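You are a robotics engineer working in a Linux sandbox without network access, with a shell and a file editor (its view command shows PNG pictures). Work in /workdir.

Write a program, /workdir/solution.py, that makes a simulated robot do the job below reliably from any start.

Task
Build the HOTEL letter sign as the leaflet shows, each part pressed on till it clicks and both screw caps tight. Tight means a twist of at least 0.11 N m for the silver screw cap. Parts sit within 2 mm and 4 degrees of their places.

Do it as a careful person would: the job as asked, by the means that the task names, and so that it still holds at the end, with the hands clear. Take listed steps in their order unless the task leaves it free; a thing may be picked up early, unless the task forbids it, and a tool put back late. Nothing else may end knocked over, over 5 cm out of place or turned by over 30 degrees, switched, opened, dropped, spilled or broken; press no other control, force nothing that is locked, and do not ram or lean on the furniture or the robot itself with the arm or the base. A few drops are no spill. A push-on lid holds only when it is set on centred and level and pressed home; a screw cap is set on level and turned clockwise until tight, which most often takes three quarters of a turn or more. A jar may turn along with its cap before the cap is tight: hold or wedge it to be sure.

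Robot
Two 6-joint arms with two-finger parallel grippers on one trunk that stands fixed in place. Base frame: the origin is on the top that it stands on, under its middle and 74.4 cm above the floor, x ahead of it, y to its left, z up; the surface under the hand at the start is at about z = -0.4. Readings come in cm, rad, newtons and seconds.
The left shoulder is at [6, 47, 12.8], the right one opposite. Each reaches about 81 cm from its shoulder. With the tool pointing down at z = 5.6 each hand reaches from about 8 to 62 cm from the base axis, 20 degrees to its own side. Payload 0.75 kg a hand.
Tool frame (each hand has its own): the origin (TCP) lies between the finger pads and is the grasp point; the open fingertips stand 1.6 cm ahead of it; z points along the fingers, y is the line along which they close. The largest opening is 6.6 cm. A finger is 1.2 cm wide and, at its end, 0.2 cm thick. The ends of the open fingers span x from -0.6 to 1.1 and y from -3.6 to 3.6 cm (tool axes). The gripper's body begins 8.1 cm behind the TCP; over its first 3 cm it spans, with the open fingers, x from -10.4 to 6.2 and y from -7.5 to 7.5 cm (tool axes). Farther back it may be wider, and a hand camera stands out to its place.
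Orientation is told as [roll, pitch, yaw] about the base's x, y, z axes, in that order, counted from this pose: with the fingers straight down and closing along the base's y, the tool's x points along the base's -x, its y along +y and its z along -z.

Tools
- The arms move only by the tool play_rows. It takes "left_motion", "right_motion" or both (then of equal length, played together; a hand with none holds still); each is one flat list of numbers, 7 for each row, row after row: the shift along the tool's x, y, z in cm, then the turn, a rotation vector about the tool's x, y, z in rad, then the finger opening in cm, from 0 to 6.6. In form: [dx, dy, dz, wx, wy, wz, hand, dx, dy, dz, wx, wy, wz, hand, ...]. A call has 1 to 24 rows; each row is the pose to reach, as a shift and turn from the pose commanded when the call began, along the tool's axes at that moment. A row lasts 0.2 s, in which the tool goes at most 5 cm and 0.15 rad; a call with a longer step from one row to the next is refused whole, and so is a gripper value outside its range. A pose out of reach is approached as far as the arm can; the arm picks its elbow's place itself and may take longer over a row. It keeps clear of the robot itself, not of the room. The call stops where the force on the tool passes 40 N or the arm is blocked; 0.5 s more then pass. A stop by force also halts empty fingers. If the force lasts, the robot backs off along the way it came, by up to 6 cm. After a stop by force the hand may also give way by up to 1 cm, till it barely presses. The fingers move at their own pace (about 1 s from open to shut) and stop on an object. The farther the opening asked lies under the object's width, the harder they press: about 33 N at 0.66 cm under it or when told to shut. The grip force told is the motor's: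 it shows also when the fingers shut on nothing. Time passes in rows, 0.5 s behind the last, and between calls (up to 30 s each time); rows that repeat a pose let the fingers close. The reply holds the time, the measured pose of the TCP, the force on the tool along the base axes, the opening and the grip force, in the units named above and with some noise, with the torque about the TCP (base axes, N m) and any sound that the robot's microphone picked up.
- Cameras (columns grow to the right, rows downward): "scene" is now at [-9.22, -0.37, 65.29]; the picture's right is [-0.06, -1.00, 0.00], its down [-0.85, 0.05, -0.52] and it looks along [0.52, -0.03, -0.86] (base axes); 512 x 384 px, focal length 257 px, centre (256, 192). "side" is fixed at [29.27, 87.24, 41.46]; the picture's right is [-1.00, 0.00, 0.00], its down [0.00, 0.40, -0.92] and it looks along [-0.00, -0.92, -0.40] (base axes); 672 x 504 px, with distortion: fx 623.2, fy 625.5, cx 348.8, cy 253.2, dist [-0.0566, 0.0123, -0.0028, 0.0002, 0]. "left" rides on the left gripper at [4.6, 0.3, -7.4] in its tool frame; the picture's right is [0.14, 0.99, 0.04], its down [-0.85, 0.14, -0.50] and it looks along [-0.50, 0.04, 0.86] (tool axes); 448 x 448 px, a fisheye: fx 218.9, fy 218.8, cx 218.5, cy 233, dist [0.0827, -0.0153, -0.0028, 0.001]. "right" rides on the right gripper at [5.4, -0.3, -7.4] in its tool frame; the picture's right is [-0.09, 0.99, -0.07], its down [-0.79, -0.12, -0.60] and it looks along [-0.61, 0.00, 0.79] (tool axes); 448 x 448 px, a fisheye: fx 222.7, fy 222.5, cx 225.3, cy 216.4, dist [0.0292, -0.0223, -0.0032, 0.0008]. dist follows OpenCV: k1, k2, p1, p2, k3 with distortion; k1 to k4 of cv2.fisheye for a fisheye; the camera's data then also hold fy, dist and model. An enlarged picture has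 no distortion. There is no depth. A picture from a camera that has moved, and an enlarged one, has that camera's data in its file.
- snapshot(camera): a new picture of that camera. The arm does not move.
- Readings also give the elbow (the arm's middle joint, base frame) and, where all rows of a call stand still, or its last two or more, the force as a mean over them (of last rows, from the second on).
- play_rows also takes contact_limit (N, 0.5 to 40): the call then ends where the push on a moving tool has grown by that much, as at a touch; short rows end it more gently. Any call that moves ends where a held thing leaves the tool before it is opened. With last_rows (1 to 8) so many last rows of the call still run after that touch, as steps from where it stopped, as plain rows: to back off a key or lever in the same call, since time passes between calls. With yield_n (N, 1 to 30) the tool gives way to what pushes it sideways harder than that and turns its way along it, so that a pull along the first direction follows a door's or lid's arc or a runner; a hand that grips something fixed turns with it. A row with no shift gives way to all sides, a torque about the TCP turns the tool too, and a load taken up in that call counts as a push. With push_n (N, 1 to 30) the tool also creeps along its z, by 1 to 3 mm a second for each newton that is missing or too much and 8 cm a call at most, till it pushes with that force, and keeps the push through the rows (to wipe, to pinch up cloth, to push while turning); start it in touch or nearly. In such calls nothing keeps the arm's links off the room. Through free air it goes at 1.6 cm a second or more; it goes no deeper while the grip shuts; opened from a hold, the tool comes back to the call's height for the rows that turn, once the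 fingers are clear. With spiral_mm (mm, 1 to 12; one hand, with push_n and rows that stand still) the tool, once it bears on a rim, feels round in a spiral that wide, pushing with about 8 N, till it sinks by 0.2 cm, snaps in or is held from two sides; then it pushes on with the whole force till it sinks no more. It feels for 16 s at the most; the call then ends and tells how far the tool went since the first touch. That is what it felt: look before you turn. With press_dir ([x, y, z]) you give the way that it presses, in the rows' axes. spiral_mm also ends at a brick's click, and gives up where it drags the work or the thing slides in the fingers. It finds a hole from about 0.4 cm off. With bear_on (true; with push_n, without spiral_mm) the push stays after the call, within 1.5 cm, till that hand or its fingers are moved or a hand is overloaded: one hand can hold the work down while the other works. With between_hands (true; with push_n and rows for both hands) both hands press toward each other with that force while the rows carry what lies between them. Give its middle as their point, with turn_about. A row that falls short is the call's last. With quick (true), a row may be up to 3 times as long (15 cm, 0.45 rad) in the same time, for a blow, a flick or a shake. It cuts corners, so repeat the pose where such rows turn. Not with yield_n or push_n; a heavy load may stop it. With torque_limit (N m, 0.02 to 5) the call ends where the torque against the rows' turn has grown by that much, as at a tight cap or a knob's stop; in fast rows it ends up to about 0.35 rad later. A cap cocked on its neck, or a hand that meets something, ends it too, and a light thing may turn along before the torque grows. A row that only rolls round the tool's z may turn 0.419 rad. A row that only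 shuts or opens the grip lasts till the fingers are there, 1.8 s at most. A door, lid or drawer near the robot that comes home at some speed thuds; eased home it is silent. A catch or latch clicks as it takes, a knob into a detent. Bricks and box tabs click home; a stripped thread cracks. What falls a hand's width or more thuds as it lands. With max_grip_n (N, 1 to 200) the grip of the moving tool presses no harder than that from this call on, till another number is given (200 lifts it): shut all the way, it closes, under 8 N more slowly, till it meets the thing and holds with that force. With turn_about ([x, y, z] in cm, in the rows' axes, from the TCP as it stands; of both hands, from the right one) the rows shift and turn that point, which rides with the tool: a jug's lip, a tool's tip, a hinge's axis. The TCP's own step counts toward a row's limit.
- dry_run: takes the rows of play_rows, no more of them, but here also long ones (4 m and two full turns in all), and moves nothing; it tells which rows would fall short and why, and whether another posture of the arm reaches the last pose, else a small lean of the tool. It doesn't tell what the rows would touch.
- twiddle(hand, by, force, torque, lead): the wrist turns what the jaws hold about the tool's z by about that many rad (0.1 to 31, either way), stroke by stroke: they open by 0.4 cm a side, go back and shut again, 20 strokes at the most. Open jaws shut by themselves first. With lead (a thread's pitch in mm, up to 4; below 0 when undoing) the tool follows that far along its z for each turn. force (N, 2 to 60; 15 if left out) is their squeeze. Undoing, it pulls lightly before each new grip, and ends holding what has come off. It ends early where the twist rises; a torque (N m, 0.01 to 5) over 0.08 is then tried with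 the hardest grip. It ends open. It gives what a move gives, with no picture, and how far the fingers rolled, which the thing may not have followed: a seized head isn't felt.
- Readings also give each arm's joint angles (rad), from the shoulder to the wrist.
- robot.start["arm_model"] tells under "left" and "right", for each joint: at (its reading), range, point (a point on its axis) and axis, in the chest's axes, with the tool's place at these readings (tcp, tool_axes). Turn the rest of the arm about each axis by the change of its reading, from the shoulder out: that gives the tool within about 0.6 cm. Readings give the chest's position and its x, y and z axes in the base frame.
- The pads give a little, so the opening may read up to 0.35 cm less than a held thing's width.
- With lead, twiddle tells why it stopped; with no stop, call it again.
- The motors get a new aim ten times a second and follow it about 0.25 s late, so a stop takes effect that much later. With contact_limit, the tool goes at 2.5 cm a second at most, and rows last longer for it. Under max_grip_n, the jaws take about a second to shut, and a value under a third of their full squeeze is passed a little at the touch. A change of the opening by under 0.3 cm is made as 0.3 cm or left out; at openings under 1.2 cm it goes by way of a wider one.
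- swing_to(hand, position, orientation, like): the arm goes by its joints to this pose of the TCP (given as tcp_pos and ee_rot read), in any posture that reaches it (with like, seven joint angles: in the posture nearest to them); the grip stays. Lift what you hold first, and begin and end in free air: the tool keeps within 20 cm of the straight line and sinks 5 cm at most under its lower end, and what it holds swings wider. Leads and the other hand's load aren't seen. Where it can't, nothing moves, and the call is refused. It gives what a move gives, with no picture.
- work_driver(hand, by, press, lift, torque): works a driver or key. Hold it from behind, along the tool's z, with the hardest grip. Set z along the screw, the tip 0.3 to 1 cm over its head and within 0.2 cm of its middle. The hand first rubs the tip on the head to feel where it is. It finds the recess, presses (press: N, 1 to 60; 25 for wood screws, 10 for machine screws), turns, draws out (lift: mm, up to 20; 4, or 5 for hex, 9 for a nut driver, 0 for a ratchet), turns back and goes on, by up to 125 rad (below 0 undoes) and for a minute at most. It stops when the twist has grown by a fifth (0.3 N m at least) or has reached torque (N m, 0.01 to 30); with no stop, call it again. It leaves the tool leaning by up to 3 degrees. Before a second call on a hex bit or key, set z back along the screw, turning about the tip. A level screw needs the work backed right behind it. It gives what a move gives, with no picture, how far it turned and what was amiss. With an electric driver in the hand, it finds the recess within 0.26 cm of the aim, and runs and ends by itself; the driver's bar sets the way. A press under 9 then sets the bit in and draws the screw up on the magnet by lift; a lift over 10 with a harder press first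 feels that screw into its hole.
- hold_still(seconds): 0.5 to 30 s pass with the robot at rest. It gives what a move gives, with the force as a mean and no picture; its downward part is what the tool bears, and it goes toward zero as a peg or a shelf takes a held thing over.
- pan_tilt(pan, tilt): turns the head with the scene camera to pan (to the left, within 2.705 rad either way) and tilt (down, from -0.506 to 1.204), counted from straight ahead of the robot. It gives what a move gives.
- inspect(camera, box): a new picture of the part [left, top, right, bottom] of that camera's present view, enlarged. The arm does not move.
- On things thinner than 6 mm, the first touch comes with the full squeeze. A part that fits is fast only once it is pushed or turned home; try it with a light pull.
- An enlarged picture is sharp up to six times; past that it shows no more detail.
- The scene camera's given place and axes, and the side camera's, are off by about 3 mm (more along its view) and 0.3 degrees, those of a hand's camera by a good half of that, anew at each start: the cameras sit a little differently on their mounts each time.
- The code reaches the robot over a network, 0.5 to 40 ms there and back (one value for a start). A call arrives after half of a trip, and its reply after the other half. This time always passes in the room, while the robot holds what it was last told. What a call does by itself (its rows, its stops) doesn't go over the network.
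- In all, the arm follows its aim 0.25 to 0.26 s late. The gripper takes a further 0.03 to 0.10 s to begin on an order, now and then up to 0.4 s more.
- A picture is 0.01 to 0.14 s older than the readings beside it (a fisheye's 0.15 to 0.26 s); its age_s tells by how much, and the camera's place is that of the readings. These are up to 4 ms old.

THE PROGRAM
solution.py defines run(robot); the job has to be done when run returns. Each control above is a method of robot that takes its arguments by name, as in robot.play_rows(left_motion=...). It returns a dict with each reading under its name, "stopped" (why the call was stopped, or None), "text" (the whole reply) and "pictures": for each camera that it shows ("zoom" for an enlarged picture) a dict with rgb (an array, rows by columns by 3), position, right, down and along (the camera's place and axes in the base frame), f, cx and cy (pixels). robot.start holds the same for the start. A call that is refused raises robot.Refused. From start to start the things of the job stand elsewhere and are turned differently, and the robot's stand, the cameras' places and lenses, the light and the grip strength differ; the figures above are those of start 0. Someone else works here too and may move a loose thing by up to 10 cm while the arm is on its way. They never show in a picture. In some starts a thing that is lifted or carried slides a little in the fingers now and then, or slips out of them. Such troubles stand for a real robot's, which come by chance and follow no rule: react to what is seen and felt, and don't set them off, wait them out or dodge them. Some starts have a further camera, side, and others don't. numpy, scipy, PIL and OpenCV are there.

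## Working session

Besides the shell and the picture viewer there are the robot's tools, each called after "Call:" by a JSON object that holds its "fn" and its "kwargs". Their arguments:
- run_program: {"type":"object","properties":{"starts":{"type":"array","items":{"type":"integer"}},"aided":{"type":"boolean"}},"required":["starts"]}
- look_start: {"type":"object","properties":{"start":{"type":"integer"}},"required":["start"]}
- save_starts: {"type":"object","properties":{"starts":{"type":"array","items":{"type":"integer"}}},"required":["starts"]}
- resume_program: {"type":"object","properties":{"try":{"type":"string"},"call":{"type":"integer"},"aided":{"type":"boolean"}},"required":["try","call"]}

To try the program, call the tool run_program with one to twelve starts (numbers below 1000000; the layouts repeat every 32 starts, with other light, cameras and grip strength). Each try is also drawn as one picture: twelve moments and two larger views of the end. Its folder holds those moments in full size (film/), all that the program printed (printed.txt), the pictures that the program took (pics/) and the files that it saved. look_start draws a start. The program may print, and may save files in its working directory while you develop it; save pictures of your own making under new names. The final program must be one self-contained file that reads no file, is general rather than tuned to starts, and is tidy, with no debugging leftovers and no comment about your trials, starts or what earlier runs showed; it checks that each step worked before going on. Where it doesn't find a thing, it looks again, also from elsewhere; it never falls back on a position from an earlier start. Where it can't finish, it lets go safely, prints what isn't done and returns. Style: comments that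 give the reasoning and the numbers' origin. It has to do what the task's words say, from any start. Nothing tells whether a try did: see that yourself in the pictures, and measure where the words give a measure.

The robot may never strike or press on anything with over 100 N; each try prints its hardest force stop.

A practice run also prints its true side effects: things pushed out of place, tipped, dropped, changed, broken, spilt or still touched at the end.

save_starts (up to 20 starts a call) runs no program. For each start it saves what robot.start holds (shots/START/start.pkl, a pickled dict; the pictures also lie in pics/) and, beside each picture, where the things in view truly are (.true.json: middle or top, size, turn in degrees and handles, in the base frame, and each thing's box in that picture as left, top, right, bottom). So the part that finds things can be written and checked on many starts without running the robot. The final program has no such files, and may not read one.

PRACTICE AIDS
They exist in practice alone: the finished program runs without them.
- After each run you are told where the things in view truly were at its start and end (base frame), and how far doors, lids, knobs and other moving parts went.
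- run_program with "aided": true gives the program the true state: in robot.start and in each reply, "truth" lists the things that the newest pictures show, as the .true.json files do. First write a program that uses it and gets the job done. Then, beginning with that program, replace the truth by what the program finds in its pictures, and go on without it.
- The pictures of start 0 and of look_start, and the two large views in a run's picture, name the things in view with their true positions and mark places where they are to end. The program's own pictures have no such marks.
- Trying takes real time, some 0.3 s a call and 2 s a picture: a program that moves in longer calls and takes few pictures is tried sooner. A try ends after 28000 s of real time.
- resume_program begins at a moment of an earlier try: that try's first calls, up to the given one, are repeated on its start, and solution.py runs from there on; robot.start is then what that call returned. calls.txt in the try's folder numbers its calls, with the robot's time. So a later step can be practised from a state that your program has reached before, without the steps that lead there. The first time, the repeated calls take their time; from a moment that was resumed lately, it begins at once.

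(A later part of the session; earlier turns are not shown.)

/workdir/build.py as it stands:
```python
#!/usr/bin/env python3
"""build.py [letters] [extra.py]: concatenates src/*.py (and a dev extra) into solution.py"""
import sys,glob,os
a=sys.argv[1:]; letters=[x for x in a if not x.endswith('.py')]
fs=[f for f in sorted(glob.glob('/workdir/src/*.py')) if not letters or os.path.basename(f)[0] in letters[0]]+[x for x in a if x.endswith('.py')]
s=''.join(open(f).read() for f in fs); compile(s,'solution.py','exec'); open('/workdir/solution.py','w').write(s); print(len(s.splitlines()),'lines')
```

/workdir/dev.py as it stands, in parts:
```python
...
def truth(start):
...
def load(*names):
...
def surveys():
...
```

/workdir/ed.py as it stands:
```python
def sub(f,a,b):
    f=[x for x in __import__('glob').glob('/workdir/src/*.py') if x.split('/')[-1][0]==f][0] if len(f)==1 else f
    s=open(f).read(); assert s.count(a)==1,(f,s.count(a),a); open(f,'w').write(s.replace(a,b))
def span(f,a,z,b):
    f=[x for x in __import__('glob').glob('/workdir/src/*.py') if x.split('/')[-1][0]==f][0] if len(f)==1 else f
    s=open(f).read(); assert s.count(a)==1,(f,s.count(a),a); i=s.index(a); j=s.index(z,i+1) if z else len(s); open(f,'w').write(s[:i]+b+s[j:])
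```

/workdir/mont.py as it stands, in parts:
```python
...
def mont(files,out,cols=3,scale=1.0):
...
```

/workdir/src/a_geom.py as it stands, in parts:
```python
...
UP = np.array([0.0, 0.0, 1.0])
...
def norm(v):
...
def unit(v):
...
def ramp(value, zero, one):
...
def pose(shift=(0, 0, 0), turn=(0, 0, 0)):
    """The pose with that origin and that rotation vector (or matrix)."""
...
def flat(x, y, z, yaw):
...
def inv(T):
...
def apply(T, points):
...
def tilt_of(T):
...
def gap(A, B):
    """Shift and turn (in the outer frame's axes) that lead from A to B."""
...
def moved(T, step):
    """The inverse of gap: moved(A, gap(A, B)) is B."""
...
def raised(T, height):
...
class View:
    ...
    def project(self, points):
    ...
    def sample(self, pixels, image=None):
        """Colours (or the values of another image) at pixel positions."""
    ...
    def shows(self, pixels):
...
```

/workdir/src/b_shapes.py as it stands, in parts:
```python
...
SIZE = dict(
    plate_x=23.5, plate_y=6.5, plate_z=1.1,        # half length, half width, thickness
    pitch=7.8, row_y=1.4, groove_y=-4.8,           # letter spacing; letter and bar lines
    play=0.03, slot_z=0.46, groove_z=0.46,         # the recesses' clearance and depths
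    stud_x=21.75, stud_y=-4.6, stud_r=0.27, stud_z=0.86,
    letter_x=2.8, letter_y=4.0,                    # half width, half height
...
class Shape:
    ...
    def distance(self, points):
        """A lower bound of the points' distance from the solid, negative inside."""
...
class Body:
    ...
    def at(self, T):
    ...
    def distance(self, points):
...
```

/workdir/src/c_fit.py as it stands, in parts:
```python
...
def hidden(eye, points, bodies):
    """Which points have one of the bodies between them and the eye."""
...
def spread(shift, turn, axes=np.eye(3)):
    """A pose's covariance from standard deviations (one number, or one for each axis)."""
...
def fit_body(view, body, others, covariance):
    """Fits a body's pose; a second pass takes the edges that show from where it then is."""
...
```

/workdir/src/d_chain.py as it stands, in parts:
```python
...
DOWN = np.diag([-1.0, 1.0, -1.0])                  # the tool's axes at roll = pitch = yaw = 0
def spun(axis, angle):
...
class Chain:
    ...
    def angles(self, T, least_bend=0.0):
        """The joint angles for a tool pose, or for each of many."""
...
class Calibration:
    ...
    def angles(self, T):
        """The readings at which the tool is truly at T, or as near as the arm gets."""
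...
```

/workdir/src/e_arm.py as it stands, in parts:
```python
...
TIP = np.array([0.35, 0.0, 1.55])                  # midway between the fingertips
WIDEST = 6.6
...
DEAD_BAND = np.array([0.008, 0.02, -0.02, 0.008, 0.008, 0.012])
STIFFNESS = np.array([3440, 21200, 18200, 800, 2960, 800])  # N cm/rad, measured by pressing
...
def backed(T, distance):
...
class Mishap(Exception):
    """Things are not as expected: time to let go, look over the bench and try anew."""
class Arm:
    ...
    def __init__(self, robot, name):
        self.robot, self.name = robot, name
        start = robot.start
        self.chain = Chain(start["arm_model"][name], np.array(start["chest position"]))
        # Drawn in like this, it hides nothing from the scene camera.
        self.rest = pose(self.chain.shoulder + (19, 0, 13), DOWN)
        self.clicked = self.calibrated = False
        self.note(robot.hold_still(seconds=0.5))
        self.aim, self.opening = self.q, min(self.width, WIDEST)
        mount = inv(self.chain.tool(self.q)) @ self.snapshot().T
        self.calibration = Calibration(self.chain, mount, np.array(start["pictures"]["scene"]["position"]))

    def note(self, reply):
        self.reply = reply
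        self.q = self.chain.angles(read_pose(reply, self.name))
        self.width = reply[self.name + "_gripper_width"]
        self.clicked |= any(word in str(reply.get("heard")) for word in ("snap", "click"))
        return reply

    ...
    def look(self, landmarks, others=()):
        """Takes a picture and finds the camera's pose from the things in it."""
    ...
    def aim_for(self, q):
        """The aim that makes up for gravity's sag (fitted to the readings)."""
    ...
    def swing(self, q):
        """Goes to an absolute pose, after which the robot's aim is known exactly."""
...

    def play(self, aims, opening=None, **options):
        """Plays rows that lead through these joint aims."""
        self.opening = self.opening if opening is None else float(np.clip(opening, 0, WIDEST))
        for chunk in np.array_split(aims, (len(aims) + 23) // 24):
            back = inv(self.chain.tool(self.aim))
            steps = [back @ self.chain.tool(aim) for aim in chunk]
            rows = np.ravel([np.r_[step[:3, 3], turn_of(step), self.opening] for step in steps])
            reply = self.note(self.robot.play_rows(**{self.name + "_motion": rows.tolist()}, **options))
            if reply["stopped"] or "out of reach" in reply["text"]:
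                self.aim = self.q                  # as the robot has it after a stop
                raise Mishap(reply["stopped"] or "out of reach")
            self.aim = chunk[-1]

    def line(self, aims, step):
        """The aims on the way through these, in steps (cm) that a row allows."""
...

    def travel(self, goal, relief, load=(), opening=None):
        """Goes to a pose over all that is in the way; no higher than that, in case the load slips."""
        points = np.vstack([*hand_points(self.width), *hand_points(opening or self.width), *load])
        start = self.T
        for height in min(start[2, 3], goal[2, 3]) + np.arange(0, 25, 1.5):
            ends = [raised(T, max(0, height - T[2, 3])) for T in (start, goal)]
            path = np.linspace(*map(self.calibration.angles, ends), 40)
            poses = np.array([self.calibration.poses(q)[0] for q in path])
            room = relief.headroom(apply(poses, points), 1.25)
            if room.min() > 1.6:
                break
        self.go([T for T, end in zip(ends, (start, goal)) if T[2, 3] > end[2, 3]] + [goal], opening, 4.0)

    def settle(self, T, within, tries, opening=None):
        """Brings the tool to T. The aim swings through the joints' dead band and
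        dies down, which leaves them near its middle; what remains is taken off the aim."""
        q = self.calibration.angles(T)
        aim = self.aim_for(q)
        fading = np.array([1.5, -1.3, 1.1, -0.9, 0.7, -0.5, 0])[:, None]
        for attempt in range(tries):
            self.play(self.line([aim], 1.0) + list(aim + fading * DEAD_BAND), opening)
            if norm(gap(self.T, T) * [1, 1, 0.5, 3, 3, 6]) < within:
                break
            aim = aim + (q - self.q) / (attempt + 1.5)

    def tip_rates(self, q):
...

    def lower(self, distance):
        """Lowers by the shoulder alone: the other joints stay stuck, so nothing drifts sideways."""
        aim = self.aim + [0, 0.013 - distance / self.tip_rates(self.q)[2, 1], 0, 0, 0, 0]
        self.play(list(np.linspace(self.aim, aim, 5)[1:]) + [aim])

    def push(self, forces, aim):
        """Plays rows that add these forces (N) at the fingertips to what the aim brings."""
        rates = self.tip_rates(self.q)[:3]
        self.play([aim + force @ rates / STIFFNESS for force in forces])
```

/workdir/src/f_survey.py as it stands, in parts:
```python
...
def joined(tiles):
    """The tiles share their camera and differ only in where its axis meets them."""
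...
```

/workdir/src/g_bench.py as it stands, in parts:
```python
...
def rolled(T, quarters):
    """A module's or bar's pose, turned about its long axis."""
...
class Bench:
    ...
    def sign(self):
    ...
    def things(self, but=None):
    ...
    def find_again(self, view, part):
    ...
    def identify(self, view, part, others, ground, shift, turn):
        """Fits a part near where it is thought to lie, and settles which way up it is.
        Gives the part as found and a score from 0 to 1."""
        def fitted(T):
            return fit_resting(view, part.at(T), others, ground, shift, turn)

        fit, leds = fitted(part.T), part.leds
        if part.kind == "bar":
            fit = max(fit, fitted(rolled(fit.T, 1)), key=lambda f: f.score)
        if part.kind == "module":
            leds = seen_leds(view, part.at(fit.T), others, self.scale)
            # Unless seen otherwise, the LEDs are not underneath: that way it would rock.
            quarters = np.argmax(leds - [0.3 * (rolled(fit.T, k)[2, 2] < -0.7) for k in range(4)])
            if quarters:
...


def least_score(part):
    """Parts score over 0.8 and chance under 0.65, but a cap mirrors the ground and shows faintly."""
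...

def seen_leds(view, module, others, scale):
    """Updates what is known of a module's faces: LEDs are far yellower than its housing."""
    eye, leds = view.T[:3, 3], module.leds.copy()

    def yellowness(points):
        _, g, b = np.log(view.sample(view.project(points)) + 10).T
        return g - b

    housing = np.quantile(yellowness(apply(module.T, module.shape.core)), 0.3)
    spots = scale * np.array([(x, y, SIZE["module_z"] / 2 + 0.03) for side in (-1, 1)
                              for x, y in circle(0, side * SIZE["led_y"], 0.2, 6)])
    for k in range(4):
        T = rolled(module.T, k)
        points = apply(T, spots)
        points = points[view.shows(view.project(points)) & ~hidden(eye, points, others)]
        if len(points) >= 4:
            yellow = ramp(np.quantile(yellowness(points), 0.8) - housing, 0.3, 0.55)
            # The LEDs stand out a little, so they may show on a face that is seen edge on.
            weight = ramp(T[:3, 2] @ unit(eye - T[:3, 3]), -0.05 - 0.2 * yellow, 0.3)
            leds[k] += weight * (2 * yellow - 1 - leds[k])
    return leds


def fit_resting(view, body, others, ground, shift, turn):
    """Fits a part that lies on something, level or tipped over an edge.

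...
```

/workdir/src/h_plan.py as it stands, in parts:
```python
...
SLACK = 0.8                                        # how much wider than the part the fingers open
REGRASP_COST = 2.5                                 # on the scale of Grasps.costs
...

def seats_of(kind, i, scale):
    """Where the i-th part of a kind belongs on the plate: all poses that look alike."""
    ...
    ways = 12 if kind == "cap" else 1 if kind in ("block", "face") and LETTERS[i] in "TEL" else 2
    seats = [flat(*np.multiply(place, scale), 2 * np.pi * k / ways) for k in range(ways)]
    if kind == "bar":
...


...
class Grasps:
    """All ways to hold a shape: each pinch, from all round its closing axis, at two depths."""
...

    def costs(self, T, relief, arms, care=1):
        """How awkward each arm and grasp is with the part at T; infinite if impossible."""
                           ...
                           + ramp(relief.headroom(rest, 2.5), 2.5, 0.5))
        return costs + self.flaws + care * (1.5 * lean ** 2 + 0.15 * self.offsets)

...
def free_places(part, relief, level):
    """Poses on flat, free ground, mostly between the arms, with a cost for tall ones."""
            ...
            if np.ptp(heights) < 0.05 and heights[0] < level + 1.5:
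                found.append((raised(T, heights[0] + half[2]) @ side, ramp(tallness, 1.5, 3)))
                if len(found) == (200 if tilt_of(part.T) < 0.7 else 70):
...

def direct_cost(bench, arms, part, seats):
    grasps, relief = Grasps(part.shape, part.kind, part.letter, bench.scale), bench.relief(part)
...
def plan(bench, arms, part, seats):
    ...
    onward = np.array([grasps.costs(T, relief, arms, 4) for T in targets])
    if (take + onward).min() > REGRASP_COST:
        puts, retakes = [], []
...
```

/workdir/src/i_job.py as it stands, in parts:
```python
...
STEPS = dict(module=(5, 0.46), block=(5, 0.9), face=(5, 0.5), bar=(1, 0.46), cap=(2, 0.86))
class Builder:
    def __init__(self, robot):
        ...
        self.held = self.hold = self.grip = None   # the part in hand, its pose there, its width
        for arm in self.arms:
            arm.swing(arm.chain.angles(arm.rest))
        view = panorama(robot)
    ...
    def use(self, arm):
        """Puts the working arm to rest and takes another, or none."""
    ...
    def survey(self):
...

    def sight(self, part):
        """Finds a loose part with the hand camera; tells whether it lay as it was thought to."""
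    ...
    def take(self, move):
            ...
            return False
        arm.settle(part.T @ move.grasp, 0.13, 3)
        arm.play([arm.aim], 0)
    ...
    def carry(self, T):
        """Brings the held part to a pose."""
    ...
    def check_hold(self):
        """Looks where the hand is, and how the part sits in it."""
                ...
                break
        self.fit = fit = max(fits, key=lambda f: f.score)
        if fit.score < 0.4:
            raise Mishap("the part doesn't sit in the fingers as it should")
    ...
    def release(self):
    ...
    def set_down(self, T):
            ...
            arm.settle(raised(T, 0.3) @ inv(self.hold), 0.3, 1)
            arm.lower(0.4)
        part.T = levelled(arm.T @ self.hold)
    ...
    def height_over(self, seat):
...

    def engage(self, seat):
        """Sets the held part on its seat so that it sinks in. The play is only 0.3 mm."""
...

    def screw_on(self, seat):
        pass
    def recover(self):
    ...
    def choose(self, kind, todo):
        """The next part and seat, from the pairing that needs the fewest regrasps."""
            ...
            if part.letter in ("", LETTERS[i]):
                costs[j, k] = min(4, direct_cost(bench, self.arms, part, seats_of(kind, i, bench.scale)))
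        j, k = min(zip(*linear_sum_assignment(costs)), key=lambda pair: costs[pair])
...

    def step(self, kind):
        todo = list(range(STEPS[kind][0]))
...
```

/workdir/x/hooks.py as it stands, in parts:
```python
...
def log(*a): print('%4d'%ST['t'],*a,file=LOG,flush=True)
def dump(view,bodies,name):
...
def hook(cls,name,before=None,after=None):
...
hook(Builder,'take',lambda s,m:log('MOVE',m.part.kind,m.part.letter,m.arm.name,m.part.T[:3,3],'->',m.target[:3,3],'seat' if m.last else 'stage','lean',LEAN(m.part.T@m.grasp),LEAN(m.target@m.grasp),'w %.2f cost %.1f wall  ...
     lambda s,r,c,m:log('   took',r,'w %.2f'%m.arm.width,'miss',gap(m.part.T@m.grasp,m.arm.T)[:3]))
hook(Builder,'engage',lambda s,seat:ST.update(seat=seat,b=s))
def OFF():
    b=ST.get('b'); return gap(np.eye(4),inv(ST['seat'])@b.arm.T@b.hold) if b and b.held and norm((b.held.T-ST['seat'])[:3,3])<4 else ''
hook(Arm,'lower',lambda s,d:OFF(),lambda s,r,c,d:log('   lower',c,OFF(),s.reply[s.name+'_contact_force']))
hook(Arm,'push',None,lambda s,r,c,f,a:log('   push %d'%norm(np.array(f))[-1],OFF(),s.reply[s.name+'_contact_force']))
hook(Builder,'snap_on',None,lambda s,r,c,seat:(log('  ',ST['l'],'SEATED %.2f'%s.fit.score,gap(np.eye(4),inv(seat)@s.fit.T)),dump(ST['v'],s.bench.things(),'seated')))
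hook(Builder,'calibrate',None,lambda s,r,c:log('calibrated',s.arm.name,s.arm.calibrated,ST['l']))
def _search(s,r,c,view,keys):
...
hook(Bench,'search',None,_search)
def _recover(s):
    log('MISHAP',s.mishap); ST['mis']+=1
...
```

```bash
cd /workdir && cat > lg <<'E'
#!/bin/bash
# lg RUN_PATTERN [grep pattern]: compact log
cat /workdir/runs/$1/log.txt | grep -E "${2:-.}" | sed -E 's/([0-9])\.([] ])/\1\2/g; s/ +/ /g; s/([[ -])0\./\1./g; s/\[ /[/g; s/ \]/]/g; s/,//g'
E
cat > crop <<'E'
#!/usr/bin/env python3
# crop RUN n n n ... : montage of the middles of dumped hand views
import sys,glob,cv2,numpy as np
sys.path.insert(0,'/workdir'); from mont import mont
ims=[]
for a in sys.argv[1:]:
    if '_' in a: d=a; continue
    f=glob.glob('/workdir/runs/%s/%03d*.jpg'%(d,int(a)))[0]; im=cv2.imread(f)[...,::-1]
    im=np.ascontiguousarray(im[170:630,220:680]); cv2.putText(im,f.split('/')[-1][:-4],(3,16),0,.6,(0,255,0),2); ims.append(im)
mont(ims,'/workdir/v/a.png',3 if len(ims)<7 else 4,1 if len(ims)<7 else .75)
E
chmod +x crop; ./crop 012_start0 17 19 20 57 58 59; ./lg 012_start24 'MOVE|MISH|SURV|SEAT|STEP|HEARD|push (14|2|3)' | cut -c1-110
```

```text
 5 #1 SURVEY missing [] scale .934 [29.72 -4.08 1.5]
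 5 MOVE module left [49.34 11.53 1.12] -> [30.12 12.27 1.7] seat lean 10 10 w 3.74 cost .3 wall 24
 66 push 14 [.05 .03 .08 .01 -.01 0] [-1.4 1.9 13.7]
 68 HEARD snap None [-1.7 1.1 20.8]
 68 push 22 [.07 .07 -.03 .01 -.01 0] [-1.7 1.1 20.8]
 73 #9 look .97/439 [.06 -.04 -.02] SEATED .96 [-.03 -0 -.01 -0 -.01 .01]
 73 MOVE module left [51.33 22.29 1.12] -> [30.53 5 1.7] seat lean 10 10 w 3.74 cost .3 wall 95
 115 push 14 [.14 .04 .08 -.01 -0 -0] [-.3 .2 13.5]
 116 push 22 [.15 .04 .06 -0 -0 -0] [-1.5 2.9 22.8]
 119 HEARD snap None [-1.1 1.0 2.3]
 121 #14 look .97/525 [-.01 .05 0] SEATED .94 [.03 0 -.01 .01 -0 -0]
 121 MOVE module left [51.42 18.94 1.12] -> [31.03 -4.01 1.7] seat lean 10 10 w 1.12 cost 1.4 wall 150
 153 push 14 [.02 .08 .11 .03 0 .01] [3.9 -3.9 14.3]
 155 push 22 [.01 .1 .01 .04 0 .02] [4.7 -4.2 23.5]
 167 push 20 [4.8 -5.3 22.6]
 168 HEARD snap None [4.5 -6.0 26.3]
 168 push 26 [4.5 -6.0 26.3]
 173 #19 look .98/584 [.09 -.02 0] SEATED .96 [0 0 0 -0 -0 0]
 173 MOVE module left [52.04 5.23 1.11] -> [31.34 -9.56 1.7] seat lean 20 20 w 3.74 cost 1.7 wall 217
 218 push 14 [.04 -.03 .2 -.04 -.02 -.02] [1.3 -10.3 13.0]
 219 push 22 [.37 -.06 -.07 -.05 -.04 -.03] [2.2 -12.4 22.8]
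 232 push 20 [1.6 -13.3 20.5]
 233 push 26 [1.6 -9.8 22.5]
 235 push 31 [.3 -11.3 34.8]
 239 MISHAP no click
 247 #26 SURVEY missing [] scale .934 [29.61 -3.98 1.51]
 247 MOVE module right [31.35 -9.51 1.72] -> [31.23 -9.46 1.71] seat lean 0 0 w 3.74 cost .1 wall 301
 291 push 14 [.01 -.03 .1 .01 0 -.01] [1.3 1.3 13.1]
 292 HEARD snap None [2.6 3.1 19.2]
 292 push 22 [.03 -.05 0 0 0 -.01] [2.6 3.1 19.2]
 297 #34 look .94/542 [-.02 -.04 -.02] SEATED .99 [-.02 -.01 .01 -.01 .01 0]
 297 MOVE module right [51.48 -3 1.12] -> [31.63 -16.73 1.71] seat lean 20 20 w 3.74 cost 2.5 wall 358
 375 MISHAP the part doesn't go in
 391 #43 SURVEY missing [] scale .934 [29.7 -4 1.51]
 391 MOVE module right [30.74 -20.07 2.16] -> [31.71 -16.75 1.72] seat lean 0 0 w 1.12 cost .0 wall 470
 420 push 14 [.03 -.01 .11 -.01 -0 0] [1.8 2.7 13.4]
 422 HEARD snap None [.7 1.9 19.2]
 422 push 22 [.02 -.01 .01 -.01 -0 0] [.7 1.9 19.2]
 427 #48 look .94/469 [-.03 -0 -.04] SEATED .93 [.02 .01 -.01 .01 0 -.01]
 427 STEP module True
 427 MOVE block O left [36.95 31.5 1.52] -> [30.6 3.35 2.54] seat lean 0 0 w 5.23 cost .0 wall 509
 462 HEARD pop None [-.6 -1.1 .0]
 477 push 14 [.09 .06 .13 0 -.01 -.01] [-.1 -3.2 8.8]
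 478 push 22 [.06 .01 .06 -.01 -.02 -.01] [.7 -5.5 17.1]
 488 push 20 [-.7 -4.2 19.1]
 490 HEARD snap None [.6 -3.4 24.3]
 490 push 26 [.6 -3.4 24.3]
 494 #54 look .90/594 [-.03 .01 -.01] SEATED .98 [.02 .04 .02 0 0 -.03]
 494 MOVE block H left [42.77 20.52 1.52] -> [30.2 10.63 2.54] seat lean 0 0 w 5.23 cost .1 wall 595
 528 push 14 [.01 .03 .11 0 -.01 -0] [.7 -6.4 5.7]
 529 push 22 [0 .03 .07 -0 -.01 -.01] [.0 -5.4 14.9]
 539 HEARD snap None [-.5 -4.2 19.7]
 539 push 20 [-.5 -4.2 19.7]
 543 #59 look .92/459 [.01 -.04 0] SEATED .96 [-.01 .01 .05 0 0 -.01]
 543 MOVE block T right [43.23 -4.58 1.52] -> [31 -3.92 2.54] seat lean 0 0 w 1.78 cost .3 wall 646
 580 push 14 [.02 -0 .1 -.01 -0 -.01] [2.0 1.9 9.4]
 581 push 22 [.02 -0 .05 -.01 -0 -.01] [1.9 2.6 17.9]
 594 push 20 [2.5 2.7 18.6]
 595 HEARD snap None [3.8 5.5 25.1]
 595 push 26 [3.8 5.5 25.1]
 599 #64 look .91/666 [.02 .01 -.02] SEATED .99 [-.02 -.01 .01 -0 0 -.01]
 599 MOVE block E right [44.66 4.38 1.52] -> [31.4 -11.2 2.54] seat lean 20 20 w 1.59 cost 2.3 wall 700
 630 push 14 [.27 -.09 .19 .01 -.03 .02] [5.0 10.8 9.4]
 632 HEARD pop None [5.3 14.0 16.6]
 632 push 22 [.35 -.09 .13 .02 -.04 .04] [5.3 14.0 16.6]
 633 HEARD snap None [1.6 1.4 .7]
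 637 #69 look .95/595 [.03 -.01 -.01] SEATED .99 [.01 -.04 .15 -0 0 -.01]
 637 MOVE block L left [42.62 12.65 1.52] -> [15.14 1.55 .71] stage lean 0 0 w 1.78 cost 4.4 wall 736
 662 MOVE block L right [15.23 1.7 .71] -> [31.8 -18.48 2.54] seat lean 0 0 w 1.78 cost 1.4 wall 754
 700 push 14 [.12 -.03 .01 -.01 -.01 -.01] [3.2 3.4 6.6]
 702 push 22 [.12 -.04 -.02 -.01 -.01 -0] [3.9 3.7 14.1]
 712 push 20 [3.6 2.8 17.7]
 713 push 26 [2.5 1.9 22.5]
 715 HEARD snap None [4.0 2.8 30.6]
 715 push 31 [4.0 2.8 30.6]
 719 #77 look .86/519 [0 -.04 -.01] SEATED .97 [.06 -.01 0 -.01 .01 0]
 719 STEP block True
 719 MOVE face T right [45.27 -19.22 .96] -> [31 -3.92 4.04] seat lean 0 0 w 1.78 cost .1 wall 808
 771 push 14 [.03 .02 .07 -.02 0 -.01] [.4 .2 12.2]
 773 HEARD snap None [1.9 2.6 19.7]
 773 push 22 [.01 .05 -.02 -.01 0 -.01] [1.9 2.6 19.7]
 778 #83 look .91/799 [.11 .05 -.04] SEATED .98 [-.04 .03 0 -.03 .01 -.01]
 778 MOVE face O right [42.78 -12.62 .96] -> [30.6 3.35 4.04] seat lean 0 0 w 5.23 cost .3 wall 868
 for kind in('module''block''face''bar'): log('STEP'kindb.step(kind))
```

View /workdir/v/a.png

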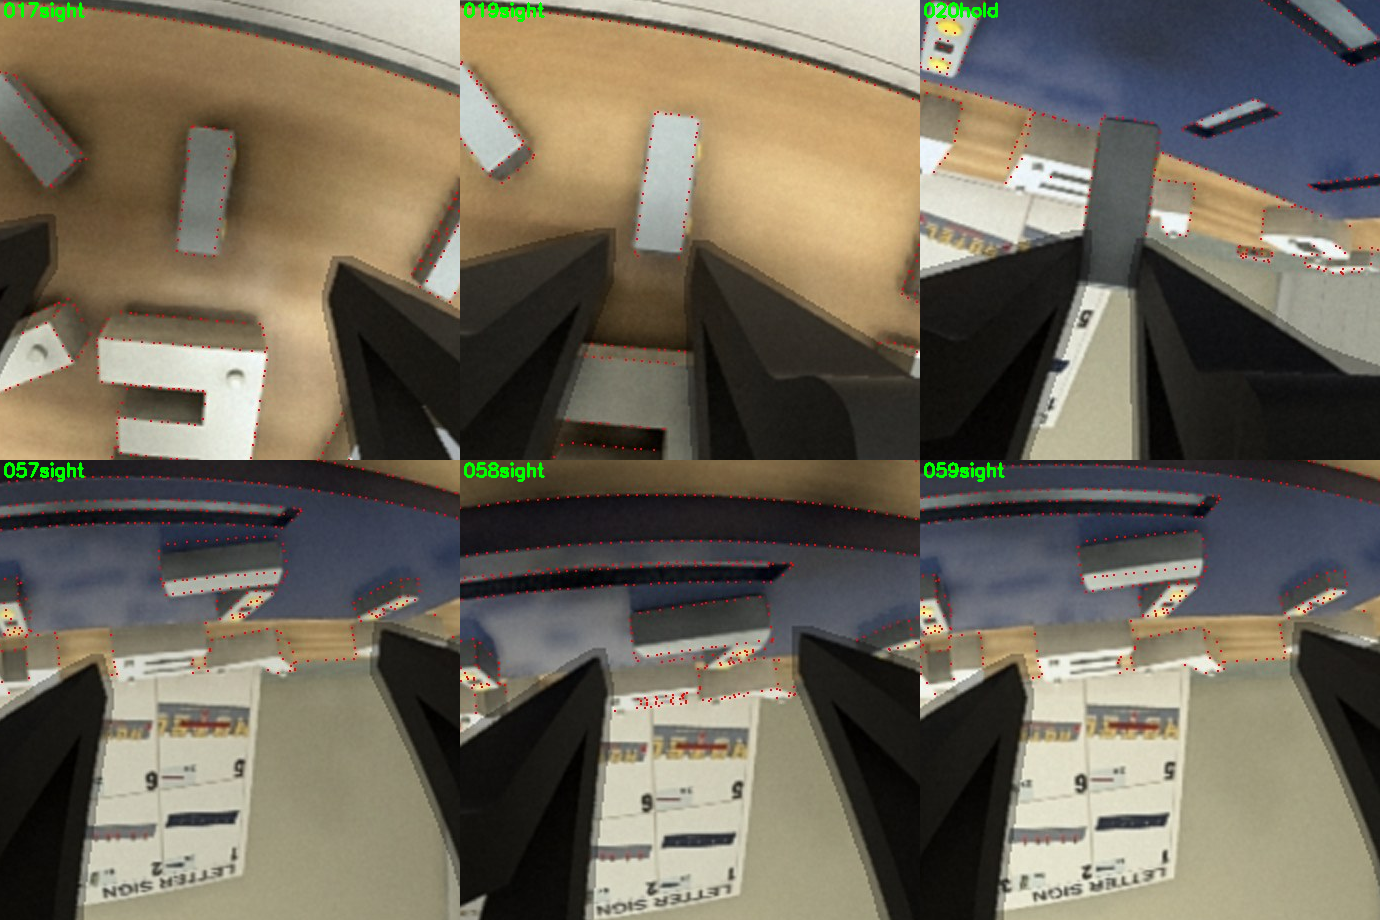

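```bash
cd /workdir && ./lg 012_start24 | awk '($1>=325 && $1<=376) || ($1>=445 && $1<=480) || ($1>=618 && $1<=637) || ($1>=738 && $1<=771)|| $1>=800 || !($1>0)' | cut -c1-150; grep -n "" runs/012_start24/calls.txt | sed -n '275,281p' | cut -c1-200
```

```text
 329 lower [-.07 -0 .64 0 0 -0] [-.01 -.03 .37 -0 -.01 -0] [-1.6 .0 4.2]
 333 push 0 [.22 .04 .37 -0 -.01 -.02] [-2.4 -2.5 6.6]
 336 #39 look .96/371 [-.05 .03 0] hold .95/122 [.01 -.01 -.1 0 -.07 -0] w 3.63
 342 lower [-.07 .03 .53 -0 0 0] [-.06 .03 .49 0 -0 .01] [-.9 -.2 4.5]
 346 push 0 [.04 -.04 .49 -0 -.01 -.01] [-1.7 -.4 3.4]
 349 #40 look .96/336 [.08 -.01 .03] hold .90/92 [.05 .01 .3 -0 .26 -0] w 3.63
 355 lower [-.07 .06 .58 0 0 -0] [.01 .03 .27 -0 -0 -0] [-.8 -1.9 3.8]
 360 push 0 [-.03 -.17 .3 -.01 -.01 -.01] [-2.5 -.4 3.4]
 362 #41 look .95/442 [.03 -0 -.04] hold .83/85 [.11 0 -.11 0 .06 -.01] w 3.63
 370 lower [-.03 .03 .57 0 -0 -0] [.02 -.01 .27 -.01 -.01 -0] [-1.5 -1.6 2.2]
 375 push 0 [-.08 -.18 .32 -.01 -0 -.01] [-2.6 -.6 4.5]
 375 MISHAP the part doesn't go in
 446 took True w 5.15 miss [-.07 -0 -.03]
 449 #51 look .89/612 [-.05 .1 -.03] hold .95/178 [-0 .02 .01 -.01 0 -0] w 5.15
 452 #52 look .93/484 [-.03 -.03 -.04] hold .99/181 [-0 -0 0 0 -0 -0] w 5.15
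 458 lower [.04 -.02 .85 0 0 0] [.07 0 .76 0 -0 0] [-.6 2.1 .2]
 462 HEARD pop None [-.6 -1.1 .0]
 462 push 0 [.03 .09 .71 .01 -0 0] [-.6 -1.1 .0]
 467 #53 look .92/490 [.06 -.01 -.01] hold .99/182 [-.01 -0 -.01 0 .01 0] w 5.15
 470 lower [-.02 -.01 .94 0 0 0] [.06 -.07 .85 0 -0 0] [-2.4 1.1 2.4]
 475 push 0 [.01 0 .51 .01 -.01 -0] [-.3 -.7 .6]
 477 push 14 [.09 .06 .13 0 -.01 -.01] [-.1 -3.2 8.8]
 478 push 22 [.06 .01 .06 -.01 -.02 -.01] [.7 -5.5 17.1]
 479 push 1 [.1 .06 .14 -.01 -.02 -.01] [.0 -.5 1.9]
 618 #67 look .94/388 [.04 -.09 -.01] hold .93/171 [.01 .01 .15 0 -0 0] w 1.49
 621 #68 look .95/370 [.04 .02 -.02] hold .96/179 [0 -.01 -0 -0 -.01 0] w 1.49
 629 lower [-.02 -.05 .91 -0 -0 0] [.04 -.04 .6 -0 -.01 -0] [-1.0 .4 -.2]
 630 push 14 [.27 -.09 .19 .01 -.03 .02] [5.0 10.8 9.4]
 632 HEARD pop None [5.3 14.0 16.6]
 632 push 22 [.35 -.09 .13 .02 -.04 .04] [5.3 14.0 16.6]
 633 HEARD snap None [1.6 1.4 .7]
 633 push 1 [.29 -.04 .17 .03 -.04 .04] [1.6 1.4 .7]
 637 #69 look .95/595 [.03 -.01 -.01] SEATED .99 [.01 -.04 .15 -0 0 -.01]
 637 MOVE block L left [42.62 12.65 1.52] -> [15.14 1.55 .71] stage lean 0 0 w 1.78 cost 4.4 wall 736
 739 #80 look .86/656 [.11 .04 -.07] hold .92/118 [.03 -0 -.01 .01 0 .01] w 1.67
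 742 #81 look .89/628 [.08 -0 -.06] hold .91/128 [.01 -0 -.07 .01 -.01 -0] w 1.67
 748 lower [-.01 .02 .53 0 -0 -0] [.03 -.02 .43 -0 -0 -0] [-1.4 -1.3 .8]
 753 push 0 [-.02 .02 .34 -.01 -0 -0] [-.1 .5 .7]
 757 #82 look .90/696 [.07 -.02 -0] hold .96/81 [-.02 0 .04 -0 .02 -0] w 1.67
 765 lower [-.12 .03 .61 0 0 -0] [-.19 .05 .47 0 .01 0] [-.7 -2.7 3.8]
 770 push 0 [.02 .07 .21 -.01 -0 -0] [-2.2 -1.1 1.6]
 771 push 14 [.03 .02 .07 -.02 0 -.01] [.4 .2 12.2]
 804 #86 look .89/656 [.06 -.07 -.09] hold .97/125 [-.01 -.01 -.09 0 .01 -0] w 5.12
 807 #87 look .92/622 [.03 .06 .02] hold .96/124 [0 -0 -.02 0 0 -0] w 5.12
 811 lower [-.08 -.01 .51 0 0 0] [-.03 -.02 .42 0 -0 0] [.0 -2.5 .7]
 811 Traceback (most recent call last):
 File "solution.py" line 1790 in run
 for kind in('module''block''face''bar'): log('STEP'kindb.step(kind))
 ~~~~~~^^^^^^
 File "solution.py" line 1728 in step
 (self.screw_on if kind == "cap" else self.snap_on)(move.target)
 ~~~~~~~~~~~~~~~~~~~~~~~~~~~~~~~~~~~~~~~~~~~~~~~~~~^^^^^^^^^^^^^
 File "solution.py" line 1752 in g
 r=f(self*a**k)
 File "solution.py" line 1659 in snap_on
 self.engage(seat)
 ~~~~~~~~~~~^^^^^^
 File "solution.py" line 1752 in g
 r=f(self*a**k)
 File "solution.py" line 1640 in engage
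 arm.push([(1 + .13 * i) * np.array([np.cos(1.3 * i) np.sin(1.3 * i) 0])
 ~~~~~~~~^^^^^^^^^^^^^^^^^^^^^^^^^^^^^^^^^^^^^^^^^^^^^^^^^^^^^^^^^^^^^^^^^^
 for i in range(18)] + [0 * UP] * 2 arm.aim)
 ^^^^^^^^^^^^^^^^^^^^^^^^^^^^^^^^^^^^^^^^^^^^
 File "solution.py" line 1752 in g
 r=f(self*a**k)
 File "solution.py" line 975 in push
 self.play([aim + force @ rates / STIFFNESS for force in forces])
 ~~~~~~~~~^^^^^^^^^^^^^^^^^^^^^^^^^^^^^^^^^^^^^^^^^^^^^^^^^^^^^^^
 File "solution.py" line 916 in play
 reply = self.note(self.robot.play_rows(**{self.name + "_motion": rows.tolist()} **options))
 ~~~~~~~~~~~~~~~~~~~~^^^^^^^^^^^^^^^^^^^^^^^^^^^^^^^^^^^^^^^^^^^^^^^^^^^^^
 ~~~~~~~~~~~~^^
Refused: row 17 steps farther than a row can; nothing moved
275:275 437.6 s snapshot
276:276 440.4 s play_rows
277:277 442.5 s play_rows
278:278 444.7 s play_rows
279:279 446.1 s play_rows
280:280 449.4 s play_rows
281:281 449.4 s snapshot
```

```bash
cd /workdir
cat > t14.py <<'E'
from dev import *
exec(load(*'abcfg'))
WW=pickle.load(open('worlds.pkl','rb'))
for s,tiles in surveys():
    T,k,vT,_,L=WW[s]; v=joined(tiles); v.T=vT; eye=vT[:3,3]
    for kind,_,P in L:
        if kind=='module' and tilt_of(P)>1:
            t=min([t for t in truth(s) if 'module' in t['name']],key=lambda t:norm(P[:3,3]-t['centre'])); o=''
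            for q in(0,2):
                R=rolled(P,q); facing=R[:3,2]@unit(eye-R[:3,3])
                pts=k*np.array([[[(x,sg*1.15+y,.675+.06) for x in(-.15,0,.15)] for y in(-.6,-.12,.12,.6)] for sg in(-1,1)])
                r,g,b=np.moveaxis(np.log(v.sample(v.project(apply(R,pts))).mean(2)+10),-1,0); Y=(r+g)/2-b
                o+='  | dir %4d facing %.2f %s'%((np.degrees(np.arctan2(R[1,2],R[0,2]))-t['yaw']+180)%360-180,facing,Y@[-.5,.5,.5,-.5])
            print(s,t['yaw'],o)
E
python3 t14.py
```

```text
0 -95.0   | dir   13 facing -0.01 [0.082 0.054]  | dir -166 facing 0.01 [-0.037 -0.005]
0 -18.0   | dir -107 facing 0.66 [0.878 0.916]  | dir   72 facing -0.66 [ 0.002 -0.014]
0 153.0   | dir   -7 facing 0.44 [0.678 0.756]  | dir  172 facing -0.44 [ 0.001 -0.077]
0 -111.0   | dir -166 facing -0.07 [ 0.004 -0.054]  | dir   13 facing 0.07 [0.133 0.13 ]
1 -76.0   | dir   11 facing -0.09 [ 0.048 -0.029]  | dir -168 facing 0.09 [-0.028 -0.01 ]
1 -76.0   | dir   10 facing -0.20 [ 0.004 -0.085]  | dir -169 facing 0.20 [-0.027  0.017]
1 109.0   | dir  -10 facing -0.19 [ 0.004 -0.093]  | dir  169 facing 0.19 [0.036 0.002]
1 -135.0   | dir    9 facing 0.32 [0.504 0.542]  | dir -170 facing -0.32 [ 0.001 -0.109]
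1 -95.0   | dir -167 facing -0.07 [-0.008 -0.092]  | dir   12 facing 0.07 [0.128 0.137]
11 -110.0   | dir   10 facing -0.04 [ 0.056 -0.043]  | dir -169 facing 0.04 [ 0.006 -0.008]
11 160.0   | dir    0 facing 0.40 [0.729 0.712]  | dir  179 facing -0.40 [ 0.    -0.015]
2 -82.0   | dir   13 facing -0.32 [-0.001 -0.144]  | dir -166 facing 0.32 [-0.066 -0.009]
2 93.0   | dir   -9 facing -0.07 [ 0.053 -0.011]  | dir  170 facing 0.07 [ 0.095 -0.041]
2 20.0   | dir   -4 facing -0.70 [-0.014 -0.002]  | dir  175 facing 0.70 [-0.006 -0.005]
2 -176.0   | dir    1 facing 0.70 [1.093 1.065]  | dir -178 facing -0.70 [ 0.001 -0.001]
5 -173.0   | dir    2 facing 0.66 [1.081 1.14 ]  | dir -177 facing -0.66 [-0.013 -0.001]
5 -3.0   | dir -100 facing 0.57 [1.149 0.308]  | dir   79 facing -0.57 [0.002 0.019]
5 -85.0   | dir   12 facing -0.20 [ 0.004 -0.124]  | dir -167 facing 0.20 [-0.046  0.018]
```

```bash
cd /workdir && python3 - <<'E'
from ed import *
span('g','def seen_leds','def fit_resting','''def seen_leds(view, module, others, scale):
    """Updates what is known of a module's faces. The LEDs are yellower than what is on
    either side of them: by a factor of e seen from the front, still by 5 % seen edge on."""
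    eye, leds = view.T[:3, 3], module.leds.copy()
    spots = scale * np.array([(x, side * SIZE["led_y"] + y, SIZE["module_z"] / 2 + 0.06)
                              for side in (-1, 1) for y in (-0.6, -0.12, 0.12, 0.6)
                              for x in (-0.15, 0, 0.15)])
    for k in range(4):
        T = rolled(module.T, k)
        points = apply(T, spots)
        pixels = view.project(points)
        clear = (view.shows(pixels) & ~hidden(eye, points, others)).reshape(2, -1).all(1)
        r, g, b = np.log(view.sample(pixels).reshape(2, 4, 3, 3).mean(2) + 10).T
        if clear.any():
            yellow = ([-0.5, 0.5, 0.5, -0.5] @ ((r + g) / 2 - b))[clear].min()
            facing = T[:3, 2] @ unit(eye - points.mean(0))
            if yellow > 0.035 + 0.3 * max(facing, 0):
                leds[k] += ramp(facing, -0.12, 0.2) * (1 - leds[k])
            else:
                leds[k] -= ramp(facing, 0, 0.3) * (1 + leds[k])
    return leds


''')
sub('g','[0.3 * (rolled','[0.7 * (rolled')
span('e','    def play(self','    def travel','''    def play(self, aims, opening=None, step=4.5, **options):
        """Plays rows through these joint aims, with more between them where a step (cm) is too long."""
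        self.opening = self.opening if opening is None else float(np.clip(opening, 0, WIDEST))
        path = []
        for a, b in zip([self.aim, *aims], aims):
            for n in itertools.count(int(abs(b - a).max() / 0.145) + 1):
                tools = [self.chain.tool(q) for q in np.linspace(a, b, n + 1)]
                sizes = norm(np.reshape(list(map(gap, tools, tools[1:])), (n, 2, 3)))
                if (sizes < (step, 0.145)).all():
                    break
            path += list(np.linspace(a, b, n + 1)[1:])
        for chunk in np.array_split(path, (len(path) + 23) // 24):
            back = inv(self.chain.tool(self.aim))
            rows = [np.r_[gap(pose(), back @ self.chain.tool(aim)), self.opening] for aim in chunk]
            reply = self.note(self.robot.play_rows(**{self.name + "_motion": np.ravel(rows).tolist()},
                                                   **options))
            if reply["stopped"] or "out of reach" in reply["text"]:
                self.aim = self.q                  # as the robot has it after a stop
                raise Mishap(reply["stopped"] or "out of reach")
            self.aim = chunk[-1]

    def go(self, poses, opening=None, step=2.0):
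        aims = [self.aim_for(self.calibration.angles(T)) for T in poses]
        # The last row stands still: the hand camera's pictures are 0.25 s old.
        self.play(aims + aims[-1:], opening, step)

''')
sub('e','''self.play(self.line([aim], 1.0) + list(aim + fading * DEAD_BAND), opening)''','''self.play([*np.linspace(self.aim, aim, 2 if attempt else 4)[1:], *(aim + fading * DEAD_BAND)],
                      opening)''')
span('e','    def lower(self','    def push','''    def lower(self, distance, force):
        """Lowers onto something by the shoulder alone: the other joints stay stuck,
        so nothing drifts sideways."""
        lever = -self.tip_rates(self.q)[2, 1]
        aim = self.aim.copy()
        aim[1] = self.aim_for(self.q)[1] + DEAD_BAND[1] + distance / lever + force * lever / STIFFNESS[1]
        self.play([*np.linspace(self.aim, aim, 7)[1:], aim])

''')
sub('h','''        return costs + self.flaws + care * (1.5 * lean ** 2 + 0.15 * self.offsets)''','''        if seating:
            # A leaning hand is pushed aside as it bears down; a part held off its middle tips.
            costs += 30 * lean ** 2 + 0.45 * self.offsets
        return costs + self.flaws + 1.5 * lean ** 2 + 0.15 * self.offsets''')
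sub('h','arms, care=1)','arms, seating=False)')
sub('h','ramp(tallness, 1.5, 3)','8 * ramp(tallness, 1.5, 3)')
span('h','def direct_cost','''    if (take + onward).min()''','''def pressing_pose(arm, part, seat, scale):
    """The upright hand with its fingertips on top of a seated part: strain, pose, opening."""
    apart = 2 * SIZE["letter_x"] - SIZE["stem"]
    x, y, opening = dict(H=(0, 0, apart), O=(0, 0, apart), E=(-0.4, 0, apart - 0.8),
                         L=(0.2 - apart / 2, -0.4, 0)).get(part.letter, (0, 0, 0))
    top = seat @ rolled(pose(), 2 * (seat[2, 2] < 0)) @ pose((x * scale, y * scale, part.shape.half[2]))
    poses = np.array([top @ pose(turn=spun("z", yaw) @ DOWN) @ pose(-TIP) for yaw in (-np.pi / 2, np.pi / 2)])
    strain = arm.chain.strain(poses)
    return strain.min(), poses[strain.argmin()], opening * scale


def seating_costs(bench, arms, part, seats, relief):
    """For each seat pose, arm and grasp. The arm has to be able to press there, too."""
    grasps = Grasps(part.shape, part.kind, part.letter, bench.scale)
    strain = [[2 * pressing_pose(arm, part, seats[0], bench.scale)[0]] for arm in arms]
    return np.array([grasps.costs(T, relief, arms, True) for T in seats]) + strain


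def direct_cost(bench, arms, part, seats):
    grasps, relief = Grasps(part.shape, part.kind, part.letter, bench.scale), bench.relief(part)
    return (grasps.costs(part.T, relief, arms) + seating_costs(bench, arms, part, seats, relief)).min()


def plan(bench, arms, part, seats):
    """The first move on a part's cheapest way to its seat or, with none, out of the way."""
    grasps, relief = Grasps(part.shape, part.kind, part.letter, bench.scale), bench.relief(part)
    take = grasps.costs(part.T, relief, arms)
    if seats:
        targets, onward = list(seats), seating_costs(bench, arms, part, seats, relief)
    else:
        targets = [T for T, tall in free_places(part, relief, bench.level) if not tall
                   and bench.plate.distance(T[:3, 3]) > 4 and norm((T - part.T)[:3, 3]) > 8]
        onward = np.reshape([grasps.costs(T, relief, arms) for T in targets], (-1, *take.shape))
    if not targets:
        return None
''')
sub('h','    if (take + onward).min() > REGRASP_COST:','    if seats and (take + onward).min() > REGRASP_COST:')
sub('h','def seats_of(kind, i, scale):','def seats_of(bench, kind, i):')
sub('h','''[flat(*np.multiply(place, scale), 2 * np.pi * k / ways) for k in range(ways)]''','''[bench.plate.T @ flat(*np.multiply(place, bench.scale), 2 * np.pi * k / ways)
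             for k in range(ways)]''')
sub('e','self.clicked = self.calibrated = False','self.calibrated, self.clicks, self.pops = False, 0, 0')
sub('e','''        self.clicked |= any(word in str(reply.get("heard")) for word in ("snap", "click"))
''','''        heard = str(reply.get("heard"))
        self.clicks += heard.count("snap") + heard.count("click")
        self.pops += heard.count("pop")
''')
span('i','    def sight(self','        arm.settle(part.T @ move.grasp','''    def look_at(self, part):
        return self.arm.look(self.bench.things(part) + [self.bench.mat], [part])

    def take(self, move):
        """Picks a part up, unless a closer look calls for another plan."""
        self.use(move.arm)
        arm, bench, part = move.arm, self.bench, move.part
        # The first look is from above, whatever the grasp: a grazing view misjudges distance.
        upright = gap(part.T @ move.grasp, part.T @ move.grasp)
        axis = np.cross((part.T @ move.grasp)[:3, 2], -UP)
        upright[3:] = unit(axis) * max(0, np.arcsin(norm(axis)) - 0.35)
        arm.travel(backed(moved(part.T, upright) @ move.grasp, 4.5), bench.relief(), opening=WIDEST)
        found, score = bench.find_again(self.look_at(part), part)
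        if score < least_score(part) - 0.1:
            raise Mishap("the part isn't where it was")
        change = gap(part.T, found.T)
        part.T, part.leds = found.T, found.leds
        if norm(change[:3]) > 0.5 or norm(change[3:]) > 0.2:
            return False
        arm.settle(backed(part.T @ move.grasp, 2), 0.25, 2, move.width + SLACK)
        self.fit = fit = fit_body(self.look_at(part), part, bench.things(part),
                                  spread((0.12, 0.12, 0.03), (0.005, 0.005, 0.03)))
        if fit.score < least_score(part) - 0.2:
            raise Mishap("the part has just been moved")
        part.T = fit.T
''')
sub('i','''        self.fit = fit = max(fits, key=lambda f: f.score)
        if fit.score < 0.4''','''        self.fit = fit = fits[-1] if fits[-1].score > fits[0].score + 0.1 else fits[0]
        if fit.score < 0.4''')
sub('i','arm.lower(0.4)','arm.lower(0.3, 0)')
span('i','    def engage','    def screw_on','''    def insert(self, seat):
        """Sets the held part on its seat so that it sinks in. The play is only 0.3 mm."""
        arm, part = self.arm, self.held
        entry = STEPS[part.kind][1] * self.bench.scale
        self.carry(raised(seat, entry + 2))
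        for _ in range(4):
            arm.settle(raised(seat, entry + 0.45) @ inv(self.hold), 0.2, 2)
            self.check_hold()
            arm.settle(raised(seat, entry + 0.15) @ inv(self.hold), 0.1, 3)
            arm.lower(self.height_over(seat) - entry + 0.3, 2)
            # On the rim, it is stirred round with a growing force until it drops in.
            # Not so a block: 3 N sideways lever the module under it out of its slot.
            if self.height_over(seat) > entry - 0.22 and part.kind != "block":
                arm.push([(1 + 0.13 * i) * np.array([np.cos(1.3 * i), np.sin(1.3 * i), 0])
                          for i in range(18)] + [0 * UP] * 2, arm.aim)
            if self.height_over(seat) < entry - 0.2:
                part.T = seat
                return
        raise Mishap("the part doesn't go in")

    def stands_out(self, part):
        """How far the highest corner of an inserted part is above its seat."""
        view = self.arm.look(self.bench.sign(), self.bench.loose)
        self.fit = fit = fit_body(view, part, self.bench.sign(), spread((0.1, 0.1, 0.2), 0.03))
        off = (part.at(fit.T).points() - part.points())
        if fit.score < 0.6 or norm(off[:, :2]).max() > 0.35:
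            raise Mishap("the part isn't in its seat")
        return off[:, 2].mean()

    def press_home(self, part):
        """Presses on an inserted part with the fingertips, harder and harder until it clicks.

        Pressing from the grip would do worse: the fingers slide from about 22 N
        on, and they twist the part, which levers out the one beneath.
        """
        arm = min(self.arms, key=lambda arm: pressing_pose(arm, part, part.T, self.bench.scale)[0]
                  + (arm is not self.arm))
        self.use(arm)
        _, tool, opening = pressing_pose(arm, part, part.T, self.bench.scale)
        arm.travel(raised(tool, 2.6), self.bench.relief(), opening=opening)
        high = self.stands_out(part)
        if high > STEPS[part.kind][1] - 0.1:
            raise Mishap("the part rests on the rim")
        arm.settle(raised(tool, high + 0.35), 0.2, 2)
        arm.lower(0.35 + max(0, high - 0.15), 3)
        aim, force = arm.aim_for(arm.q), 3
        # Catches take up to 25 N, friction in the joints some more; at 40 N the robot stops.
        for goal in (18, 24, 29, 33, 36):
            if not arm.clicks and norm(arm.reply[arm.name + "_contact_force"]) < 34.5:
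                arm.push(-np.outer(np.r_[np.linspace(force, goal, 4)[1:], goal], UP), aim)
                force = goal
        arm.push(-np.outer(np.linspace(force, 0, 4)[1:], UP), aim)
        arm.go([raised(tool, 2.6)])
        return self.stands_out(part)

''')
span('i','    def step(self',None,'''    def advance(self):
        """Does the next thing that the first open step needs."""
        bench = self.bench
        kind = next(kind for kind, i in self.fitted if not self.fitted[kind, i])
        part, i = self.choose(kind, [i for k, i in self.fitted if k == kind and not self.fitted[k, i]])
        seats = seats_of(bench, kind, i)
        move = plan(bench, self.arms, part, seats)
        if not self.take(move):
            return
        if not move.last:
            return self.set_down(move.target)
        self.arm.clicks = self.arm.pops = 0
        self.insert(move.target)
        if kind == "cap":
            self.screw_on(part)
        else:
            self.release()
            self.press_home(part)
            if not self.arm.clicks:
                raise Mishap("no click")
        self.fitted[kind, i] = part
        bench.loose.remove(part)
        bench.seated.append(part)
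''')
sub('i','seats_of(kind, i, bench.scale)','seats_of(bench, kind, i)')
sub('i','''        for arm in self.arms:
            arm.swing(arm.chain''','''        self.fitted = {(kind, i): None for kind in STEPS for i in range(STEPS[kind][0])}
        for arm in self.arms:
            arm.swing(arm.chain''')
f='x/hooks.py'
span(f,"hook(Builder,'engage'","def OFF","hook(Builder,'insert',lambda s,seat:ST.update(seat=seat,b=s))\n")
sub(f,"lambda s,d:OFF(),lambda s,r,c,d:","lambda s,d,f:OFF(),lambda s,r,c,d,f:")
span(f,"hook(Builder,'snap_on'","hook(Builder,'calibrate'","hook(Builder,'stands_out',None,lambda s,r,c,p:(log('  ',ST['l'],'STANDS %.2f'%s.fit.score,gap(np.eye(4),inv(p.T)@s.fit.T)),dump(ST['v'],s.bench.things(),'seated')))\n")
sub(f,"log('   took',r,","log('  ',ST['l'],'took',r and round(s.fit.score,2),")
sub(f,"OFF(),s.reply[s.name+'_contact_force']))\nhook(Builder","OFF(),apply(s.T,TIP),s.reply[s.name+'_contact_force']))\nhook(Builder")
span(f,"def _recover",None,'''def drive(b,until=lambda b:all(b.fitted.values()),most=4):
    while not until(b):
        try: b.advance()
        except Mishap as m:
            log('MISHAP',m); ST['mis']+=1; dump(ST['v'],b.bench.things(),'mishap')
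            if ST['mis']>most: return
            b.recover()
''')
E
cat > x/r1.py <<'E'

def run(robot):
    try:
        b=Builder(robot)
        drive(b,lambda b:b.fitted['bar',0])
        b.survey()
    except Exception: log(traceback.format_exc())
E
cat > x/r2.py <<'E'

def screw_on(self,part):
    arm=self.arm; seat=part.T
    def rep(tag): r=arm.reply; log(tag,OFF(),'q5 %.3f aim %.3f'%(arm.q[5],arm.aim[5]),r[arm.name+'_contact_force'],r[arm.name+'_ft_torque'],arm.width,*[l for l in r['text'].split('\n') if not l.startswith(('left','right','chest','head','t:'))])
    rep('in')
    for i in range(4):
        arm.note(self.robot.twiddle(hand=arm.name,by=3,force=15,torque=0.14,lead=1)); rep('tw')
        if 'stop' in arm.reply['text'] and 'twist' in arm.reply['text']: break
    arm.aim=arm.q; self.release(); arm.swing(arm.q); log(self.stands_out(part))
Builder.screw_on=screw_on
def run(robot):
    try:
        b=Builder(robot); b.fitted={k:None for k in b.fitted if k[0] in('bar','cap')}
        drive(b,most=2)
        b.survey()
    except Exception: log(traceback.format_exc())
E
./build.py x/hooks.py x/r2.py
```

```text
1845 lines
```

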